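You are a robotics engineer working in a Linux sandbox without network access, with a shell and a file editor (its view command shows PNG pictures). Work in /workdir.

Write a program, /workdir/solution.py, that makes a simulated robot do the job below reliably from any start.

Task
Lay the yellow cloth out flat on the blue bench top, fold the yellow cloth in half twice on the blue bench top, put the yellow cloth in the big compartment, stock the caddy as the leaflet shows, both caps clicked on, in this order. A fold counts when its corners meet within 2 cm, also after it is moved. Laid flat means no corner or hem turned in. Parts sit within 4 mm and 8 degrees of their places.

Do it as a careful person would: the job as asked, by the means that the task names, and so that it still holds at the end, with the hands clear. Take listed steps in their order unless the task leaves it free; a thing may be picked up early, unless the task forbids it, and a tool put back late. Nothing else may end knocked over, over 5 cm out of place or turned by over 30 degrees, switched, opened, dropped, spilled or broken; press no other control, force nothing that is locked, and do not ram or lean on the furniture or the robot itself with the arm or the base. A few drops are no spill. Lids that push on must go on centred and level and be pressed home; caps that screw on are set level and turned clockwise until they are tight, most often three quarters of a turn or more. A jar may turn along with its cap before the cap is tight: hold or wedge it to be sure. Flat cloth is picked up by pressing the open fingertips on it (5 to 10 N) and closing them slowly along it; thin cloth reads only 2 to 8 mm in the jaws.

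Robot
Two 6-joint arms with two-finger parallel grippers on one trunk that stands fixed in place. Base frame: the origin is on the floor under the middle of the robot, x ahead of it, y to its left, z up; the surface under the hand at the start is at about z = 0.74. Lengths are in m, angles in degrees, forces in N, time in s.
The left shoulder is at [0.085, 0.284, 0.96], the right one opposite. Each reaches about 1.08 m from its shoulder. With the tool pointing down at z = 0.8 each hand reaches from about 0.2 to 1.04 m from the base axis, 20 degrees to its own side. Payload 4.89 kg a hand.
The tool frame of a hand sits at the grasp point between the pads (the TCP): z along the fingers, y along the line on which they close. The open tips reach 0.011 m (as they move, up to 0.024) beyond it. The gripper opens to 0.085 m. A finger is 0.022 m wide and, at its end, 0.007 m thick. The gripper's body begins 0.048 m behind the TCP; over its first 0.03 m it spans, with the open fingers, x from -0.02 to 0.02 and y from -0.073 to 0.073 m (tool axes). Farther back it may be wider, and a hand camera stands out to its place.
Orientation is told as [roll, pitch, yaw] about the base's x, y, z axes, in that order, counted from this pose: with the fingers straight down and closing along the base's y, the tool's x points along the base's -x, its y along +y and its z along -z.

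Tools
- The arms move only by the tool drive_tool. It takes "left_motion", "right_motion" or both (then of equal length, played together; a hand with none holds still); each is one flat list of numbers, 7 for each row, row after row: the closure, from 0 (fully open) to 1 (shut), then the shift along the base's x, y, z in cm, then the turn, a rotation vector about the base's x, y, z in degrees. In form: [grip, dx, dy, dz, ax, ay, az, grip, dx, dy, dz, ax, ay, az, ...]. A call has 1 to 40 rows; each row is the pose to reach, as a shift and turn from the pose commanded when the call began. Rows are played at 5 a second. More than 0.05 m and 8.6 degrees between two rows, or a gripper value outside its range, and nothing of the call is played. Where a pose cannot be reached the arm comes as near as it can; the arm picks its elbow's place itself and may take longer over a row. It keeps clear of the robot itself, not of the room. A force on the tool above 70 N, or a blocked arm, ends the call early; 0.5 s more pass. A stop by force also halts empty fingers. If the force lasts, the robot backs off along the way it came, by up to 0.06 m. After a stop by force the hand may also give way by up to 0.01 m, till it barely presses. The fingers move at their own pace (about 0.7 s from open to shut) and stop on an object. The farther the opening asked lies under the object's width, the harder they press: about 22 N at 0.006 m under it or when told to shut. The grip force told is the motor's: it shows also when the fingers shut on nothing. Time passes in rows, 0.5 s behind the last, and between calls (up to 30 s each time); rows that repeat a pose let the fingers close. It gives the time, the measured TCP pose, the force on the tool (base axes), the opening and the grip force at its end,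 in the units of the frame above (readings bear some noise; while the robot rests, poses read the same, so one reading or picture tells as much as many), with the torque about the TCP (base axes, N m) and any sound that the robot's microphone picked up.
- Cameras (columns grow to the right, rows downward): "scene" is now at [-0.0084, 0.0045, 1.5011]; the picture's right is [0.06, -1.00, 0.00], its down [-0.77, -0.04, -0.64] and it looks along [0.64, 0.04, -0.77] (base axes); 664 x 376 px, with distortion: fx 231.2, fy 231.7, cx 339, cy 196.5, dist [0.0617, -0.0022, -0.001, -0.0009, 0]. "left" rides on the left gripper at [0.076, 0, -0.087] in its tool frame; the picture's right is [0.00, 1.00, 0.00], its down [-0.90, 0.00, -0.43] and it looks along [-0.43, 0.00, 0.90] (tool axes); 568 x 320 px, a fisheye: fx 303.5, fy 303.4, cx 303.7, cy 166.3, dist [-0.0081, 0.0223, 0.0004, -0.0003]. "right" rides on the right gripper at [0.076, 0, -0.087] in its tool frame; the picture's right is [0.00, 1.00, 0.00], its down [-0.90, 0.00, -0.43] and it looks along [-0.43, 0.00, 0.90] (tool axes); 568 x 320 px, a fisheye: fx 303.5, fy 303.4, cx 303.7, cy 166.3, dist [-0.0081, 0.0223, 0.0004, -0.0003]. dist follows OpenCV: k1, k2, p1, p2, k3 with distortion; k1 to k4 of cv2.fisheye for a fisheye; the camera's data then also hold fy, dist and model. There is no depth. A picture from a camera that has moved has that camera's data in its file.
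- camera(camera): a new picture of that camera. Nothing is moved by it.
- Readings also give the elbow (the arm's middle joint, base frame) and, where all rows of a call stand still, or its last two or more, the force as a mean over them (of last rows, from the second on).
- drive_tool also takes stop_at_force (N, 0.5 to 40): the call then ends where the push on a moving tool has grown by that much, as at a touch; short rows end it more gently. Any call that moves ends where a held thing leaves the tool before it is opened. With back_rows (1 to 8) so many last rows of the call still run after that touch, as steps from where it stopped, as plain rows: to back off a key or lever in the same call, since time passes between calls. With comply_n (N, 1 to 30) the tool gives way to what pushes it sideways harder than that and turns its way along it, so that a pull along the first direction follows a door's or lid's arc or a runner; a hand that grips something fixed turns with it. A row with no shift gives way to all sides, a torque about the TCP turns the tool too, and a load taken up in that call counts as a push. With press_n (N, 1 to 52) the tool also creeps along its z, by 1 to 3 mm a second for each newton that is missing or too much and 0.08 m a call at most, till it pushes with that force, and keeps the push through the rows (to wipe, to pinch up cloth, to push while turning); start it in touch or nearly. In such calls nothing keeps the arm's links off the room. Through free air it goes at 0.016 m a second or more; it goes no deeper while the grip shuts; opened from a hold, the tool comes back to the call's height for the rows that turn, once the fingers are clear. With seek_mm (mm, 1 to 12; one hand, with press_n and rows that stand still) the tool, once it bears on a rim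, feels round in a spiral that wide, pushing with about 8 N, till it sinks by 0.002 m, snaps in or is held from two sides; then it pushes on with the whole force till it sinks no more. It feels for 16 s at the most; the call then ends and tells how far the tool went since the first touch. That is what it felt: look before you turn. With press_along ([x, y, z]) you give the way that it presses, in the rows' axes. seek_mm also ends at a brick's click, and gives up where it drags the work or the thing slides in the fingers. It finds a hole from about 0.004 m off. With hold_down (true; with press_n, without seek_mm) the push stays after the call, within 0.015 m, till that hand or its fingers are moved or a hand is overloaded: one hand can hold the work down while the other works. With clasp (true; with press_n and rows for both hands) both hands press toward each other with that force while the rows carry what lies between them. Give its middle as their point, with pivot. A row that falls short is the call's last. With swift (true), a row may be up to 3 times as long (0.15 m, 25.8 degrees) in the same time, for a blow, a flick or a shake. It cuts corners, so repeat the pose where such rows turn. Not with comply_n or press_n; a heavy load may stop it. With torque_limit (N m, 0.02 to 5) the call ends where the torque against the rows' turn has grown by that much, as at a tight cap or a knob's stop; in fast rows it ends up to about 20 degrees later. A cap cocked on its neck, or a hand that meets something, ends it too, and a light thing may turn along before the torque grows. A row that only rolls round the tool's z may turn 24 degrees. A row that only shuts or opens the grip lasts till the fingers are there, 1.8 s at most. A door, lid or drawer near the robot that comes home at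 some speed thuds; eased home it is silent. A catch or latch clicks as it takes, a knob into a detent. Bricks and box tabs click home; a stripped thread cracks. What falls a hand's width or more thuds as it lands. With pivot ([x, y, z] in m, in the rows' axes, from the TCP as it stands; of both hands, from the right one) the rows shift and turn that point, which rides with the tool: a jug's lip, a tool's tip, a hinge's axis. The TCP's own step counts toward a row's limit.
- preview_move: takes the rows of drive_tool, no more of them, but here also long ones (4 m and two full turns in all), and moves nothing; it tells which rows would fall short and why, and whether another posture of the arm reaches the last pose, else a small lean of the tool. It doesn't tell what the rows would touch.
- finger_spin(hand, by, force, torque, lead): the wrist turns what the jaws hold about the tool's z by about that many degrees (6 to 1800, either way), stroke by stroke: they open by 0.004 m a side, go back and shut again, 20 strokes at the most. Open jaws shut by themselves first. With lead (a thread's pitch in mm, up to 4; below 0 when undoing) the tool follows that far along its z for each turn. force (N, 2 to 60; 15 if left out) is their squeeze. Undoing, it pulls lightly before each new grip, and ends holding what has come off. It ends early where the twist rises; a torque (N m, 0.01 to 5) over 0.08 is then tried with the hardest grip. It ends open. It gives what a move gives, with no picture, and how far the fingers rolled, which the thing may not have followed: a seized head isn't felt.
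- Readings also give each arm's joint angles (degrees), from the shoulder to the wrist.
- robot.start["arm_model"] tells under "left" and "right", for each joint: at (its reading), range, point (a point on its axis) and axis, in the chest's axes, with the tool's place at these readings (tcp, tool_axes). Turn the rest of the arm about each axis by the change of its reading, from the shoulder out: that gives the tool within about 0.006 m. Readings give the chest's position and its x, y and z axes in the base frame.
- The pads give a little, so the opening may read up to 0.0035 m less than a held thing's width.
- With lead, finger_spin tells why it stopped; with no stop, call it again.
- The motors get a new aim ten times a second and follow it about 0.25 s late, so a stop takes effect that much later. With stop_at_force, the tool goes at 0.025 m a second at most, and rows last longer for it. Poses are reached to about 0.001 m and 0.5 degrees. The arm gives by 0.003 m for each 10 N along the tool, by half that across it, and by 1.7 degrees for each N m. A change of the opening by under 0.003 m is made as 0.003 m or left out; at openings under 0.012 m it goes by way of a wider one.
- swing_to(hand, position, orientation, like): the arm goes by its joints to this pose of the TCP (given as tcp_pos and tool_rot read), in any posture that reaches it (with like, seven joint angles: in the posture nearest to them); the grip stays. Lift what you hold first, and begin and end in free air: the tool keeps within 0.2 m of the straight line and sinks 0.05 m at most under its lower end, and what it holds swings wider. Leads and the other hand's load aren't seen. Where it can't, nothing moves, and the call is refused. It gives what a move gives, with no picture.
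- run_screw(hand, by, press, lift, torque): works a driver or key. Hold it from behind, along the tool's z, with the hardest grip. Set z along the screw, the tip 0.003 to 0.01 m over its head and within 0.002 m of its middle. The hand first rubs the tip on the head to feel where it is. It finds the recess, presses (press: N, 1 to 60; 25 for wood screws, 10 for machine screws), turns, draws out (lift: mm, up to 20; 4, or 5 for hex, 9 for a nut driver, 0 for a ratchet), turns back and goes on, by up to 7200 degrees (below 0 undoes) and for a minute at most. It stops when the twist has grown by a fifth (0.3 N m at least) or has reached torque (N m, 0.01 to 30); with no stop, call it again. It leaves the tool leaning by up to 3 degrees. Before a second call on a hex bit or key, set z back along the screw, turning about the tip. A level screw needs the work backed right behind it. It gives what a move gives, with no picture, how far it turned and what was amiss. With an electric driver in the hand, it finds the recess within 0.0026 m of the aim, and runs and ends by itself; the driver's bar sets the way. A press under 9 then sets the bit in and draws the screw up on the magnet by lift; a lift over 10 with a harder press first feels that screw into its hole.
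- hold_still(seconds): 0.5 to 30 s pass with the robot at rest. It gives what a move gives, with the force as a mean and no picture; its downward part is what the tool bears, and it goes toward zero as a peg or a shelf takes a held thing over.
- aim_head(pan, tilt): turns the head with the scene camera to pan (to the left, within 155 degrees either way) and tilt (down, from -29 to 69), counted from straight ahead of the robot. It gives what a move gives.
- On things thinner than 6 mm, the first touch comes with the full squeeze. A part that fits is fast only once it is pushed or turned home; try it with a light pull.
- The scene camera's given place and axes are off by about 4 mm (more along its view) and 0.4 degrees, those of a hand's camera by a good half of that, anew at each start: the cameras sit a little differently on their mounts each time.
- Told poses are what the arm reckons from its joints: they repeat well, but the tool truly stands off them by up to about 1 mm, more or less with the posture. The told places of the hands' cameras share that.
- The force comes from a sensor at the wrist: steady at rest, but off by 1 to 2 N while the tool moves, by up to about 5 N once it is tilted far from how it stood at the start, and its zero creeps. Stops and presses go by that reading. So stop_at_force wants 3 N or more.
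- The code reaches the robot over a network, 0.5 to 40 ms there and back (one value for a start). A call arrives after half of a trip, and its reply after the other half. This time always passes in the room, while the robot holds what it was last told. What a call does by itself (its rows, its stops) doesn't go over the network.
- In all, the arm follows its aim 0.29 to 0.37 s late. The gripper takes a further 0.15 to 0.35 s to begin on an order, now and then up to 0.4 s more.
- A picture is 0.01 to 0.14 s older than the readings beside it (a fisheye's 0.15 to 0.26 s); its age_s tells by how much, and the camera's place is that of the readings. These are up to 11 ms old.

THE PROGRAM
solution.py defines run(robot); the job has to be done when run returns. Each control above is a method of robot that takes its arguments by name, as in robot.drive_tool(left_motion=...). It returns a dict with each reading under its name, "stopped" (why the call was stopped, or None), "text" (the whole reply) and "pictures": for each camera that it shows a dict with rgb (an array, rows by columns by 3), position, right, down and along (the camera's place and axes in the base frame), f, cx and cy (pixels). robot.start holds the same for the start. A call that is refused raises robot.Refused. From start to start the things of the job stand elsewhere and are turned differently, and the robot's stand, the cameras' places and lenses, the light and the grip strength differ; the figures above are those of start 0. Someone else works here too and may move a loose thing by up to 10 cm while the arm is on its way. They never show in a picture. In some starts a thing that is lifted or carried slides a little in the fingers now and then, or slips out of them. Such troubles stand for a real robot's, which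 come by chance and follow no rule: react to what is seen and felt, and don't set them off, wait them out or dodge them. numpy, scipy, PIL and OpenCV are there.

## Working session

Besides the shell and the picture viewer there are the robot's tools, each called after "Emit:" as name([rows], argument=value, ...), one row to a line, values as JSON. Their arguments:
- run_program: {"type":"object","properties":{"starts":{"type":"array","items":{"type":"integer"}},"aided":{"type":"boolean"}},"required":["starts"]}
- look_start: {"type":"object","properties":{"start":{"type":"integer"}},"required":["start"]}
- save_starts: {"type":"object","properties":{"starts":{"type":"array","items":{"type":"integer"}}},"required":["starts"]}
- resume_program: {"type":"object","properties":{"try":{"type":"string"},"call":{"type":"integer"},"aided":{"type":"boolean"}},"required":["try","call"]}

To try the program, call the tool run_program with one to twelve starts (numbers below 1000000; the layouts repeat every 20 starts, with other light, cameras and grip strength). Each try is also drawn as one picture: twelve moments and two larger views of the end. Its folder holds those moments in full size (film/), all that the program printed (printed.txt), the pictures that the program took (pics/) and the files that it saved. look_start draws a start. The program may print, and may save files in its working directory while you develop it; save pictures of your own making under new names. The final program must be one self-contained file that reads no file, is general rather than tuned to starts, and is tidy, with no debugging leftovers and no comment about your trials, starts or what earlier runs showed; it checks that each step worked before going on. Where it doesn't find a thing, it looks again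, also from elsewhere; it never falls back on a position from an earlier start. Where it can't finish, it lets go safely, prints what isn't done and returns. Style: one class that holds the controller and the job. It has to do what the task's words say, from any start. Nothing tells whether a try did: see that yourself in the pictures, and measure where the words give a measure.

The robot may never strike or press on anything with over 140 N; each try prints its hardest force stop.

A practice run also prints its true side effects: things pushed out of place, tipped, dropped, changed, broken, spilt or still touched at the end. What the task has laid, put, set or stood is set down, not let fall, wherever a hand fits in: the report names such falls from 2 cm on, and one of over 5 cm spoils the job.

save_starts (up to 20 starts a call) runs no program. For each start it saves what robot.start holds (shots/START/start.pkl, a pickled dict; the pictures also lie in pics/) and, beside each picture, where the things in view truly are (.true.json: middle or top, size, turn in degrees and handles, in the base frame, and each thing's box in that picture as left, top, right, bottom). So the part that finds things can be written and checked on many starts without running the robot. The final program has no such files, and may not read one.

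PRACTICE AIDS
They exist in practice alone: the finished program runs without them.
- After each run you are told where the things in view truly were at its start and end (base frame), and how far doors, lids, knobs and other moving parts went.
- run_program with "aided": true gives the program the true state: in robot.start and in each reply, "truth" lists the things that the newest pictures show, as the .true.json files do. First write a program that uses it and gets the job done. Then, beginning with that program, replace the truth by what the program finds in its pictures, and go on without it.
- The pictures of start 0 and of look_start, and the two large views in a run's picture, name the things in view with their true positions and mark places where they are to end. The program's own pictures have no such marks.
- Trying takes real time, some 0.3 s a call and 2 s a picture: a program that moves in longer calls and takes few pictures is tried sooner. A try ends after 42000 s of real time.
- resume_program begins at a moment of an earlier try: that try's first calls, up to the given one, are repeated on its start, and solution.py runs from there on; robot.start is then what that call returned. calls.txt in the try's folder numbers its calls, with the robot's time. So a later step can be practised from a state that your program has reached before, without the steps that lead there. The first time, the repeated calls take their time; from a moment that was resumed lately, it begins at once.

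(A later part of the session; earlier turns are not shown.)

```bash
cd /workdir && cat src/40_motion.py src/80_job.py; cat dev/tail.py; cat dev/common.py | head -80; ls runs | tail -30
```

```text
class CaddyJob:
    """The controller of both arms and the job that they do."""

    def __init__(self, robot):
        self.robot = robot
        self.reading = robot.start
        self.pos, self.rot = {}, {}
        self.grip = {hand: closure(self.gap(hand)) if self.gap(hand) > 0.01 else 1.0 for hand in HANDS}
        for hand in HANDS:
            self.adopt_measured_pose(hand)
        self.clicks = 0
        self.trim = {hand: np.zeros(6) for hand in HANDS}
        self.white = None
        self.caddy = self.tray = None
        self.parts, self.stocked = {}, set()
        self.free_grid = make_grid((0.7, 0.0), (0.55, 0.8), 0.004)
        self.free = np.zeros(self.free_grid.shape, bool)
        self.zone = self.bench_edge = self.cloth_at = None
        self.laid_toward, self.lays = np.zeros(2), iter(range(LAYS))

    # ------------------------------------------------------------ readings

    def gap(self, hand):
        return self.reading[hand + "_finger_gap"]

    def force(self, hand):
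        return np.array(self.reading[hand + "_wrist_force"], float)

    def measured(self, hand):
        return (np.array(self.reading[hand + "_tcp_pos"], float),
                Rotation.from_euler("xyz", self.reading[hand + "_tool_rot"], degrees=True))

    def adopt_measured_pose(self, hand):
        """Take the commanded pose from the readings, allowing for how the arm gives under a push."""
        pos, self.rot[hand] = self.measured(hand)
        force, fingers = self.force(hand), self.rot[hand].apply(-UP)
        give = 0.00015 * (force + fingers * (force @ fingers))
        self.pos[hand] = pos - give if np.linalg.norm(force) > 2.5 else pos

    def look(self, camera):
        view = make_view(self.robot.camera(camera=camera)["pictures"][camera])
        if camera in HANDS:
            view = trimmed(view, self.trim[camera])
            view.valid = np.float32(~finger_shadow(view, *self.measured(camera), self.gap(camera)))
        if self.zone is None:
            top = cv2.GaussianBlur(from_above(view, self.free_grid), (0, 0), 0.6)
            self.free |= is_bench(top) | grown(cloth_mask(top, self.free_grid.step), 2)
        return view

    # ------------------------------------------------------------ moving

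    def motion(self, hand, rows):
        return [float(number) for grip, pos, rot in rows
                for number in (grip, *(100 * (pos - self.pos[hand])), *(rot * self.rot[hand].inv()).as_rotvec(degrees=True))]

    def drive(self, rows, **options):
        """Play rows of (closure, position, rotation) for one or both hands; tells if all were played."""
        count = max(map(len, rows.values()))
        for first in range(0, count, 40):
            motions = {}
            for hand, poses in rows.items():
                poses = (poses + poses[-1:] * count)[first:min(first + 40, count)]
                motions[hand + "_motion"] = self.motion(hand, poses)
                self.grip[hand], self.pos[hand], self.rot[hand] = poses[-1]
            self.reading = self.robot.drive_tool(**motions, **options)
            self.clicks += any(sound in str(self.reading.get("heard")) for sound in ("snap", "click"))
            cut_short = bool(self.reading["stopped"])
            for hand in rows:
                pos, rot = self.measured(hand)
                off, turned = dist(pos, self.pos[hand]), math.degrees((rot * self.rot[hand].inv()).magnitude())
                loaded = np.linalg.norm(self.force(hand)) > 2.5
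                cut_short |= "press_n" not in options and (off > 0.008 + 0.01 * loaded or turned > 4)
                cut_short |= "approached as far as" in self.reading["text"]
                if cut_short or "press_n" in options or (not loaded and (off > 0.0015 or turned > 0.8)):
                    self.adopt_measured_pose(hand)
            if cut_short:
                for hand in rows:
                    self.adopt_measured_pose(hand)
                return False
        return True

    def rows_through(self, stations, step=0.04):
        """Rows that lead the hands together through stations, each {hand: (position, rotation, closure)}."""
        now = {hand: (self.pos[hand], self.rot[hand], self.grip[hand]) for hand in set().union(*stations)}
        rows = {hand: [] for hand in now}
        for station in stations:
            goal = {hand: tuple(old if new is None else new
                                for old, new in itertools.zip_longest(now[hand], station.get(hand, ())))
                    for hand in now}
            turn = {hand: (goal[hand][1] * now[hand][1].inv()).as_rotvec(degrees=True) for hand in now}
            count = max(math.ceil(max(dist(goal[hand][0], now[hand][0]) / step, np.linalg.norm(turn[hand]) / 8, 0.5))
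                        for hand in now)
            for hand, share in itertools.product(now, np.arange(1, count + 1) / count):
                rows[hand].append((goal[hand][2], now[hand][0] + share * (goal[hand][0] - now[hand][0]),
                                   Rotation.from_rotvec(share * turn[hand], degrees=True) * now[hand][1]))
            now = goal
        return rows

    def follow(self, *stations, step=0.04, **options):
        """Lead the hands through stations; tells if they got to the last one."""
        return self.drive(self.rows_through(stations, step), **options)

    def move(self, hand, pos=None, rot=None, grip=None, **options):
        return self.follow({hand: (pos, rot, grip)}, **options)

    def route(self, goals, height):
        """Stations that take the hands up to a safe height, across and down to {hand: (position, rotation, closure)}."""
        stations = [{} for _ in range(4)]
        for hand, (pos, rot, *grip) in goals.items():
            ends = [(xyz(p, max(p[2], height)), r) for p, r in ((self.pos[hand], self.rot[hand]), (pos, rot))]
            yaws = [wrap(yaw_of(r) - arm_heading(hand, p)) + arm_heading(hand, p) for p, r in ends]
            leans = [(yawed(-yaw) * r).as_rotvec() for yaw, (_, r) in zip(yaws, ends)]
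            for station, share in zip(stations, np.linspace(0, 1, 4)):
                place, yaw, lean = ((1 - share) * a + share * b for a, b in ((ends[0][0], ends[1][0]), yaws, leans))
                turn = within_reach(hand, place, yawed(yaw) * Rotation.from_rotvec(lean))
                station[hand] = (place, turn, *grip) if share else (place, turn)
        return stations + [goals, goals]

    def can_follow(self, stations):
        """Tells if the arms can pass through stations without meeting each other or the body."""
        motions = {hand + "_motion": self.motion(hand, [(0.5, *station[hand][:2]) for station in stations]) for hand in stations[0]}
        return "fall short" not in self.robot.preview_move(**motions)["text"]

    def draw_back(self, hand, height):
        """Bring a hand a little toward its own shoulder, away from the other one and from the end of its reach."""
        home = xyz(ARM_BASE[hand][:2] + [0.4, 0.0], max(self.pos[hand][2], height))
        gently = {"step": 0.01, "stop_at_force": 12}
        self.move(hand, self.pos[hand] + 0.02 * UP + 0.02 * unit(home - self.pos[hand]), **gently)
        self.move(hand, xyz(self.pos[hand], home[2]), **gently)
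        self.move(hand, self.pos[hand] + min(0.15, dist(home, self.pos[hand])) * unit(home - self.pos[hand]), **gently)

    def travel(self, goals, height):
        """Take the hands to their goals over a safe height; where they are held up, draw back and try again."""
        if self.follow(*self.route(goals, height)):
            return True
        for hand in HANDS:
            self.draw_back(hand, height)
        return all(self.follow(*self.route({hand: goal}, height)) for hand, goal in goals.items())

    # ------------------------------------------------------------ the job

    def park(self, *hands):
        self.travel({hand: PARKED[hand] for hand in hands}, 0.95)

    def get_ready(self):
        """Find the things of the job and calibrate the hands' cameras; tells if the caddy was measured."""
        self.cloth_at = self.search_cloth()
        if not any(self.find_caddy() and self.calibrate("left") for _ in range(3)):
            return False
        self.find_parts(list(PARTS))
        self.park("left")
        self.calibrate("right")
        return True

    def stock_caddy(self):
        """Stock the caddy in the leaflet's order; gives what isn't done."""
        self.park("right")
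        self.find_caddy()
        self.find_parts(list(PARTS))
        return ["stocking the " + name for name in PARTS if not self.stock(name)]

    def run(self):
        undone = ["finding the caddy, and all that follows"]
        try:
            if self.get_ready():
                undone = ["folding and stowing the cloth", "stocking the caddy"]
                undone[:1] = self.put_cloth_away()
                undone[-1:] = self.stock_caddy()
            self.park(*HANDS)
        except self.robot.Refused as refusal:
            print("A call was refused:", refusal)
        print("Not done: " + "; ".join(undone) if undone else "The job is done.")


# ================= DEV ONLY =================
import os, time, sys, pickle, traceback
START = int(os.getcwd().split('start')[-1]) if 'start' in os.getcwd() else 0
LOG = open('log.txt', 'w', buffering=1) if 'runs' in os.getcwd() else sys.stdout
def log(*a): print(*a, file=LOG)
def f3(v, n=3): return '[' + ' '.join(f'{x:.{n}f}' for x in np.ravel(v)) + ']'
class Proxy:
    def __init__(s, r):
        s.r = r; s.start = r.start; s.Refused = r.Refused; s.n = 0; s.truth = {}; s.keep(r.start); s.t0 = time.time(); s.npic = 0; s.last = None; s.lc = ''; s.show = True
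    def keep(s, rep):
        for t in rep.get('truth', []) or []: s.truth[t['name']] = t
    def cloth(s):
        t = s.truth.get('yellow cloth')
        if not t: return ''
        c = np.array(t['own_corners']); c[:, 2] -= 0.74
        return 'cloth ' + ''.join(f3(x * 1000, 0) for x in c) + f" open {t['lies_open']} top {1000*(t['top_z']-.74):.0f}"
    def __getattr__(s, name):
        def call(**kw):
            rep = getattr(s.r, name)(**kw); s.n += 1; s.keep(rep)
            who = sys._getframe(1); names = []
            while who:
                if who.f_code.co_name not in ('drive', 'follow', 'move', 'run', '<module>', 'look', '<listcomp>', '<genexpr>', 'exp', 'g', 'travel', 'carry') and 'solution' in who.f_code.co_filename: names.append(who.f_code.co_name)
                who = who.f_back
            tag = '<'.join(names[:2])
            if name == 'camera':
                s.npic += 1
                pickle.dump(dict(pic=rep['pictures'][kw['camera']], cam=kw['camera'], truth=dict(s.truth), tag=tag, reading=getattr(s,'last',None)), open(f'p{s.n:03d}.pkl', 'wb'))
                log(f'#{s.n} camera {kw["camera"]} {tag}')
            elif 't' in rep:
                s.last = {k: v for k, v in rep.items() if k not in ('pictures', 'truth', 'text')}
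                hs = [h for h in HANDS if h + '_motion' in kw or kw.get('hand') == h] or list(HANDS)
                extra = [f'{k}: {str(v)[:110]}' for k, v in rep.items() if k not in s.start and k not in ('truth', 'pictures') and 'joints allow' not in k and 'mean force' not in k]
                log(f'#{s.n} t{rep["t"]} {tag}', *[f'{h[0].upper()}{f3(rep[h+"_tcp_pos"],4)}{f3(rep[h+"_tool_rot"],0)} F{f3(rep[h+"_wrist_force"],1)} T{f3(rep[h+"_ft_torque"],2)} g{1000*rep[h+"_finger_gap"]:.1f}/{rep[h+"_grasp_force"]:.0f}' for h in hs],
                    ('STOP ' + rep['stopped'][:90]) if rep['stopped'] else '', *extra)
                c = s.cloth()
                if c != getattr(s, 'lc', '') and getattr(s,'show',True): log('      ', c)
                s.lc = c
            return rep
        return call
def run(robot):
    p = Proxy(robot); job = CaddyJob(p)
    try: exp(job, p)
    except Exception: log(traceback.format_exc()); print(traceback.format_exc()[-90:])
    log('wall', round(time.time() - p.t0))
RUN = int(os.path.basename(os.getcwd())[:3]) if 'runs' in os.getcwd() else 0
def corners(p): return np.array(p.truth['yellow cloth']['own_corners'])
def pinch2(j, G, opening, press=7, slow=0, h=0.83):
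    j.travel({k:(xyz(at,BENCH_Z+TIP+0.015),yawed(y),closure(opening)) for k,(at,y) in G.items()},h)
    j.follow({k:(xyz(at,BENCH_Z+TIP+0.003-0.011*(opening/0.085)**2.5),) for k,(at,y) in G.items()},step=0.005)
    seq=[opening,opening]+(list(np.arange(opening-slow,0.0135,-slow)) if slow else [])+[0,0]
    j.drive({k:[(closure(o),j.pos[k],j.rot[k]) for o in seq] for k in G},press_n=press)
TN={'tube cap':'swab tube cap'}
def st(p,n):
    t=p.truth.get(TN.get(n,n))
    return f"{n}: {f3(np.array(t['centre'])*1000,0)} z{t['foot_top_z']} tilt {t['tilt']}" if t else n+' ?'
def spy(name, fmt=lambda r: ''):
    f=globals()[name]
    def g(*a,**k):
        t0=time.process_time(); r=f(*a,**k); log('   ..',name,fmt(r),'%.1fs'%(time.process_time()-t0)); return r
    globals()[name]=g
def spym(j,name,fmt=str):
    f=getattr(j,name)
    def g(*a,**k):
        r=f(*a,**k); log('  >',name,*[x for x in a if isinstance(x,str)],'->',fmt(r)); return r
    setattr(j,name,g)
def spread(p):
    if 'yellow cloth' not in p.truth: return ''
    C=corners(p); D=np.linalg.norm(C[:,None]-C[None],axis=-1); return f3(D[np.triu_indices(4,1)]*1000,0)+' z'+f3((C[:,2]-.74)*1000,0)+' open %.2f'%p.truth['yellow cloth']['lies_open']
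def near(p,q):
    if 'yellow cloth' not in p.truth: return f3(q*1000,0)
    d=np.linalg.norm(corners(p)[:,:2]-q,axis=1); return 'c%d+%.0f'%(d.argmin(),d.min()*1000)
def watch(j,p):
    def sv(c):
        if c is None: return None
        q=c.quad
        return '%.2f '%c.spread+('' if q is None else f3(q.sides*1000,0)+' wavy %.1f blunt %.1f '%(q.wavy*1000,q.blunt.max()*1000))+'| '+spread(p)
    spym(j,'survey_cloth',sv)
    spym(j,'choose_hold',lambda r:r and ' '.join(near(p,g[0])+'(%.0f)'%yaw_of(r[1][h]) for h,g in r[0].items())+(' whole' if r[3] else '')+(' far' if r[2][0]>0 else ' near'))
    spym(j,'pinch',lambda r:f'{r} {j.gap("left")*1000:.1f} {j.gap("right")*1000:.1f}')
    spym(j,'pull_taut',lambda r:'%.3f'%dist(j.tip_of('left'),j.tip_of('right')))
    spym(j,'lay_down',lambda r:f'{r} {j.gap("left")*1000:.1f} {j.gap("right")*1000:.1f}')
    spym(j,'choose_zone',lambda r:f3(j.zone)+' edge %.3f'%j.bench_edge)
    for n in ('shake_out','fold_once','fold_again','stow','lower_in','in_place','click_on','put_back','find_parts','carry_over','calibrate','find_caddy'): spym(j,n)
    for n in ('pick_up','take_aim'): spym(j,n,lambda r:None if r is None else f3(r*1000,1))
    spy('fit_caddy',lambda r:f3(r[0],4)+f3(r[1]*1000,1)+'%.2f'%r[2]); spy('has_moved',str)
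def restore(j,run):
    L=open(f'/workdir/runs/{run}/log.txt').read().split('\n'); import re
    fits=[[np.array(x.split(),float) for x in re.findall(r'\[([^\]]*)\]',l)] for l in L if '.. fit_caddy' in l]
    j.caddy=fits[1][0]; j.trim={'left':fits[1][1]/1000,'right':fits[2][1]/1000}
    j.zone=np.array([l for l in L if 'choose_zone ->' in l][0].split('[')[1].split(']')[0].split(),float); j.free[:]=True; j.bench_edge=float([l for l in L if 'choose_zone ->' in l][0].split()[-1])
def cs(p): return ''.join(f3((c-[0,0,.74])*1000,0) for c in corners(p))
def p_edge(run): return pickle.load(open(f'/workdir/runs/{run}/p034.pkl','rb'))['truth']['blue bench top']['top'][0]-0.392
def tips(j): return ' tips '+''.join(f3(j.tip_of(h)*1000-[0,0,740],0) for h in HANDS)
def mx(p): return ' max %.0f'%(1000*np.linalg.norm(corners(p)[:,None]-corners(p),axis=-1).max())
def watch2(j,p,pics=True):
    G=lambda:f'{j.gap("left")*1e3:.1f} {j.gap("right")*1e3:.1f} '
    spym(j,'feel_edge',lambda r:'RES edge %.1f'%(1000*(j.bench_edge-p.truth['blue bench top']['top'][0]+.39)) if 'blue bench top' in p.truth else j.bench_edge)
    spym(j,'can_follow'); spy('drift_seen',lambda r:f3(r*1000,1)); sc=j.scoop; ol=j.open_and_leave; ca=j.carry
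    def scoop(hem):
        log('RES hem',f3(hem*1000,0),'over',f3(np.sort(j.bench_edge-corners(p)[:,0])[2:]*1000,0)); r=sc(hem); log('RES scoop',r,G(),cs(p),tips(j))
        if pics: j.look('right')
        return r
    def leave(hands,o,on=(0,0)):
        if np.any(on) or j.tip_of('left')[1]>j.zone[1]+.3: log('RES held',G(),cs(p),mx(p),tips(j))
        if pics and np.any(on) and on[1]<-.01: j.look('left'); j.look('right')
        return ol(hands,o,on)
    def carry(*a,**k):
        if sys._getframe(1).f_code.co_name in('fold_again','stow'):
            log('RES lift',G(),cs(p),tips(j))
            if pics: j.look('left')
        return ca(*a,**k)
    j.scoop=scoop; j.open_and_leave=leave; j.carry=carry
070_start210
070_start211
071_start201
072_start211
073_start211
074_start211
075_start201
076_start211
077_start211
078_start211
079_start202
080_start202
081_start201
082_start212
082_start213
082_start214
082_start215
082_start216
082_start217
082_start218
082_start219
082_start220
082_start221
082_start222
082_start223
083_start217
084_start217
085_start220
086_start220
087_start220
```

```bash
cd /workdir; cat dev/e42.py; cat dev/cl.py; ls runs/082_start215; cat runs/082_start215/printed.txt | tail
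```

```text
from cl import *
import re
EDGE={1:.28,10:.28,17:.28,3:.28,11:.33,12:.33,16:.33,19:.33,4:.33,6:.33,0:.38,13:.38,14:.38,18:.38,7:.38,8:.38,9:.38,15:.43,2:.43,5:.43}
for run in sorted(os.path.basename(d) for d in glob.glob('/workdir/runs/082_*')):
    S=surveys(run); e=EDGE[int(run[-3:])%20]; prev=None; out=[]
    C=[cloth_of(a,b)[0] for a,b in S]
    print(run[-3:],' '.join('%.2f'%c.spread if c else '-' for c in C))
    for k,cl in enumerate(C):
        if cl and k and is_halved(cl) and C[k-1].spread>.9:
            fl,nl,nr,fr=corners_from(cl,way(90))
            outward=unit(fl+CLOTH/2*unit(nl-fl)-nr); near=across(outward)
            q=C[k-1].quad; K=corners_from(C[k-1],way(90)); order=[np.argmin(np.linalg.norm(q.corners-x,axis=1)) for x in K]
            seen=reach_of(cl,fl-0.012*outward,near,.006)
            print('    nominal over %.0f seen %.0f'%(1e3*(e-(fl+CLOTH/2*near)[0]),1e3*(e-seen[0])),'right width %.0f'%(1e3*dist(nr,fr)),'heading %.0f'%heading(outward),'wavy %.1f'%(1e3*cl.quad.wavy),
              '| flat blunt FL NL NR FR',np.round(q.blunt[order]*1e3,1),'sides',np.round(q.sides[order]*1e3))
"""offline view of clean runs: surveys"""
import sys,glob,json,os,numpy as np,cv2
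sys.path.insert(0,'/workdir/dev')
src=''.join(open(f).read() for f in sorted(glob.glob('/workdir/src/*.py')))
exec(compile(src,'src','exec'))
from PIL import Image
def bgr(a): return np.ascontiguousarray(np.clip(a,0,255).astype(np.uint8)[...,::-1])
def pics(run):
    out=[]
    for f in sorted(glob.glob(f'/workdir/runs/{run}/pics/*.json')):
        if f.endswith('.true.json'): continue
        n,cam=os.path.basename(f)[:-5].split('_')
        d=json.load(open(f)); d['n']=int(n); d['cam']=cam; d['file']=f[:-5]+'.png'
        out.append(d)
    return out
def view(d):
    v=make_view({**d,'rgb':np.array(Image.open(d['file']).convert('RGB'))})
    if d['cam']!='scene':
        # tool axes from the camera's
        r,dn,al=v.axes
        Rc=np.array([[0,1,0],[-0.903,0,-0.429],[-0.429,0,0.903]])
        T=v.axes.T@Rc   # tool->base
        rot=Rotation.from_matrix(T@np.diag([-1,1,-1]))
        pos=v.origin-rot.apply(CAMERA_AT)
        v.pos,v.rot=pos,rot
        v.valid=np.float32(~finger_shadow(v,pos,rot,0.085))
    return v
def calls(run):
    return [l.split() for l in open(f'/workdir/runs/{run}/calls.txt')]
def surveys(run):
    P=pics(run); out=[]
    cams=[c for c in calls(run) if c[-1]=='camera']
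    P=[p for p in P if p['n']>0]
    for p,c in zip(P,cams): p['call'],p['t']=int(c[0]),float(c[1])
    for a,b in zip(P,P[1:]):
        if a['cam']==b['cam']=='right' and a['position'][2]>1.04 and b['position'][2]>1.04 and -0.01<b['position'][0]-a['position'][0]<0.27 and b['call']==a['call']+2 and a['along'][2]<-0.9:
            out.append((a,b))
    return out
def cloth_of(a,b):
    va,vb=view(a),view(b)
    h=vb.origin[2]-BENCH_Z
    c=vb.origin[:2]+[-0.16*h,0.21*h]
    return see_cloth([va,vb],c),va,vb,c
def sheet(tiles,cols,name):
    h,w=tiles[0].shape[:2]
    while len(tiles)%cols: tiles.append(np.zeros((h,w,3),np.uint8))
    cv2.imwrite(name,np.vstack([np.hstack(tiles[i:i+cols]) for i in range(0,len(tiles),cols)]))
if __name__=='__main__':
    tiles=[]
    for run in sys.argv[1:]:
        for k,(a,b) in enumerate(surveys(run)):
            cl,va,vb,c=cloth_of(a,b)
            g=make_grid(c,0.21,0.00165)
            im=bgr(from_above(vb,g))[::-1,::-1].copy()
            q=cl.quad if cl else None
            s=f'{run[-3:]} #{k} call {b["call"]} t {b["t"]:.0f} sp {cl.spread:.3f}' if cl else 'none'
            print(s, '' if q is None else f'sides {np.round(q.sides*1e3)} blunt {np.round(q.blunt*1e3,1)} wavy {q.wavy*1e3:.1f}')
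            cv2.putText(im,f'{run[-3:]} #{k} {cl.spread:.2f}' if cl else '',(3,14),0,0.5,(255,255,255),1)
            tiles.append(im)
    sheet(tiles,6,'/workdir/tmp/cl.png')
calls.txt
film
film.png
pics
printed.txt
solution.py
The job is done.
```

```bash
cd /workdir && sed -n 118,140p src/50_cloth.py; nproc; free -g; cat dev/cl2.py dev/cl3.py
```

```text
        rows = [(closure(opening), self.pos[hand] + share * slide, self.rot[hand]) for share in shares]
        if not layers:
            return rows + [(1.0, *rows[-1][1:])] * 2
        gaps = np.linspace(opening, 0.0145, math.floor((opening - 0.0145) / 0.0032) + 1)
        asked = list(np.repeat(gaps[1:], 2)) + [0] * 4
        reached = list(np.linspace(opening, gaps[-1], 2 * len(gaps) - 1)) + [0.01, 0.006, 0.006]
        return rows + [(closure(ask), *self.pinch_pose(grasp, rot, 0, layers, gap)) for ask, gap in zip(asked, reached)]

    def pinch(self, grasps, rots, unmoved=None, gather=0.0, layers=0):
        """Press the open hands on the cloth, slide them toward each other by a length, shut them and lift them a little.

        With a survey given, the hands shut only if the cloth still lies as surveyed."""
        middle = np.mean([spot for spot, _, _ in grasps.values()], 0)
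        slides = {hand: xyz(gather * unit(middle - spot), 0) for hand, (spot, _, _) in grasps.items()}
        lifts = {hand: xyz(-END_EASE * bool(layers) * outward, 0.025) for hand, (_, outward, _) in grasps.items()}

        def station(hands, up, opening=True):
            return {hand: (*self.pinch_pose(grasps[hand], rots[hand], up, layers), closure(grasps[hand][2]) if opening else None)
                    for hand in hands}

        if not self.travel(station(grasps, 0.05), 0.9):
            return False
        empty = list(grasps)
2
               total        used        free      shared  buff/cache   available
Mem:               3           0           3           0           0           3
Swap:              0           0           0
from cl import *
tiles=[]
for run in sys.argv[1:]:
    S=surveys(run); row=[]
    for k,(a,b) in list(enumerate(S))[-4:]:
        cl,va,vb,c=cloth_of(a,b)
        q=cl.quad
        print(f'{run[-3:]} #{k} call {b["call"]} t {b["t"]:.0f} sp {cl.spread:.3f}', '' if q is None else f'sides {np.round(q.sides*1e3)} blunt {np.round(q.blunt*1e3,1)} wavy {q.wavy*1e3:.1f}')
        half=0.18 if cl.spread>0.4 else 0.11
        g=make_grid(cl.centre,half,half/180)
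        im=bgr(from_above(vb,g))[::-1,::-1].copy()
        cv2.putText(im,f'{run[-3:]} #{k} {cl.spread:.2f}',(3,14),0,0.5,(255,255,255),1)
        tiles.append(im)
sheet(tiles,4,'/workdir/tmp/cl.png')
from cl import *
# raw close-ups around the halved survey and the fold-2 looks
tiles=[]
for run,k in [a.split(':') for a in sys.argv[1:]]:
    S=surveys(run); a,b=S[int(k)]
    cl,va,vb,c=cloth_of(a,b)
    K=corners_from(cl,way(90))
    for v in (va,vb):
        g=make_grid(K[1]+[0.015,-0.03],0.06,0.06/190)
        tiles.append(cv2.resize(bgr(from_above(v,g))[::-1,::-1].copy(),(380,380)))
    P=[p for p in pics(run) if p['n']>b['n']][:2]
    im=np.array(Image.open(P[1]['file']).convert('RGB'))
    tiles.append(cv2.resize(bgr(im[0:320,140:460]),(380,380),interpolation=cv2.INTER_CUBIC))
    a,b=S[int(k)+1]; cl,va,vb,c=cloth_of(a,b); K=corners_from(cl,way(90))
    g=make_grid(K[2]+[0.03,0.02],0.06,0.06/190)
    tiles.append(cv2.resize(bgr(from_above(va,g))[::-1,::-1].copy(),(380,380)))
    cv2.putText(tiles[-4],run[-3:],(3,14),0,0.5,(255,255,255),1)
sheet(tiles,4,'/workdir/tmp/cl.png')
```

```bash
cd /workdir/dev && python e42.py 2>&1 | tail -40; python cl2.py 082_start215 082_start220 082_start212 082_start213
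```

```text
212 0.24 0.51 0.92 1.00 1.01 0.51 0.26 0.29
    nominal over 33 seen 18 right width 149 heading 100 wavy 7.4 | flat blunt FL NL NR FR [1.1 4.4 2.1 1.3] sides [292. 296. 298. 296.]
213 0.21 0.38 0.66 0.85 0.97 1.00 0.51 0.26 0.28
    nominal over 35 seen 32 right width 145 heading 101 wavy 2.4 | flat blunt FL NL NR FR [1.4 3.2 6.1 1.3] sides [295. 292. 293. 297.]
214 0.17 0.82 1.01 0.51 0.26 0.28
    nominal over 35 seen 28 right width 147 heading 101 wavy 4.0 | flat blunt FL NL NR FR [3.5 3.3 1.4 3.4] sides [298. 298. 293. 292.]
215 0.23 0.30 0.28 0.42 0.60 0.90 0.96 0.98 0.98 0.93 0.91 0.97 1.00 0.51 0.26 0.28
    nominal over 30 seen 24 right width 148 heading 100 wavy 3.1 | flat blunt FL NL NR FR [1.4 8.1 4.4 9.2] sides [296. 292. 297. 296.]
216 0.21 0.91 1.00 1.00 1.02 0.52 0.27 0.28
    nominal over 36 seen 33 right width 149 heading 100 wavy 3.6 | flat blunt FL NL NR FR [1.6 4.2 4.1 1. ] sides [299. 293. 298. 298.]
217 0.24 0.37 0.71 0.72 0.86 0.89 0.90 0.89 0.85 0.87 0.99 0.51 0.26 0.28
    nominal over 35 seen 27 right width 147 heading 100 wavy 3.9 | flat blunt FL NL NR FR [1.5 3.3 0.6 5.4] sides [290. 293. 294. 295.]
218 0.19 0.38 0.80 0.92 0.97 0.51 0.27 0.29
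    nominal over 32 seen 28 right width 147 heading 100 wavy 3.7 | flat blunt FL NL NR FR [4.2 1.3 1.7 0.4] sides [290. 291. 288. 287.]
219 0.26 0.80 0.99 1.00 0.51 0.26 0.28
    nominal over 34 seen 24 right width 150 heading 100 wavy 6.7 | flat blunt FL NL NR FR [1.7 2.8 3.5 1.3] sides [294. 294. 295. 294.]
220 0.18 0.23 0.23 0.49 0.82 0.95 1.00 0.50 0.26 0.28
    nominal over 31 seen 15 right width 151 heading 100 wavy 7.7 | flat blunt FL NL NR FR [2.  4.7 3.9 1.2] sides [297. 294. 294. 292.]
221 0.20 0.31 0.37 0.79 0.97 0.97 0.98 0.50 0.26 0.28
    nominal over 36 seen 27 right width 148 heading 101 wavy 8.6 | flat blunt FL NL NR FR [3.2 0.4 2.  0.9] sides [289. 291. 290. 293.]
222 0.20 0.45 0.92 1.00 0.50 0.26 0.28
    nominal over 32 seen 25 right width 150 heading 100 wavy 3.6 | flat blunt FL NL NR FR [1.1 2.7 2.9 3.3] sides [293. 289. 297. 297.]
223 0.18 0.43 0.73 0.93 0.98 0.49 0.25 0.27
    nominal over 37 seen 27 right width 148 heading 101 wavy 7.7 | flat blunt FL NL NR FR [2.8 4.1 4.3 0.3] sides [292. 290. 290. 291.]
215 #12 call 274 t 592 sp 1.003 sides [297. 296. 296. 292.] blunt [4.4 9.2 1.4 8.1] wavy 4.5
215 #13 call 291 t 624 sp 0.507 sides [298. 148. 295. 148.] blunt [9.7 5.7 0.8 0.6] wavy 3.1
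215 #14 call 311 t 685 sp 0.264 sides [152. 148. 152. 152.] blunt [3.3 2.4 7.7 0.9] wavy 2.6
215 #15 call 331 t 755 sp 0.281 sides [158. 154. 162. 150.] blunt [4.6 2.8 8.3 1.9] wavy 1.5
220 #6 call 154 t 338 sp 1.003 sides [294. 292. 297. 294.] blunt [3.9 1.2 2.  4.7] wavy 2.1
220 #7 call 171 t 377 sp 0.502 sides [306. 151. 295. 142.] blunt [11.  11.8  6.2  1.7] wavy 7.7
220 #8 call 191 t 432 sp 0.262 sides [155. 148. 148. 151.] blunt [2.4 6.7 5.7 0.4] wavy 0.9
220 #9 call 211 t 500 sp 0.278 sides [164. 153. 156. 148.] blunt [2.1 6.8 5.5 1.7] wavy 1.9
212 #4 call 115 t 250 sp 1.010 sides [298. 296. 292. 296.] blunt [2.1 1.3 1.1 4.4] wavy 1.5
212 #5 call 133 t 286 sp 0.511 sides [302. 149. 298. 147.] blunt [17.4  4.5  0.9  0.3] wavy 7.4
212 #6 call 153 t 343 sp 0.263 sides [150. 149. 152. 151.] blunt [2.7 2.2 5.  1.3] wavy 1.3
212 #7 call 180 t 414 sp 0.286 sides [159. 155. 161. 153.] blunt [4.5 3.5 6.4 2.2] wavy 0.9
213 #5 call 133 t 298 sp 1.001 sides [293. 297. 295. 292.] blunt [6.1 1.3 1.4 3.2] wavy 3.7
213 #6 call 150 t 334 sp 0.507 sides [298. 145. 298. 150.] blunt [5.3 3.4 9.6 0.4] wavy 2.4
213 #7 call 170 t 389 sp 0.257 sides [151. 148. 147. 149.] blunt [2.3 3.2 4.5 1.8] wavy 1.0
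213 #8 call 190 t 460 sp 0.281 sides [157. 155. 150. 162.] blunt [5.4 5.  2.  1.4] wavy 3.8
```

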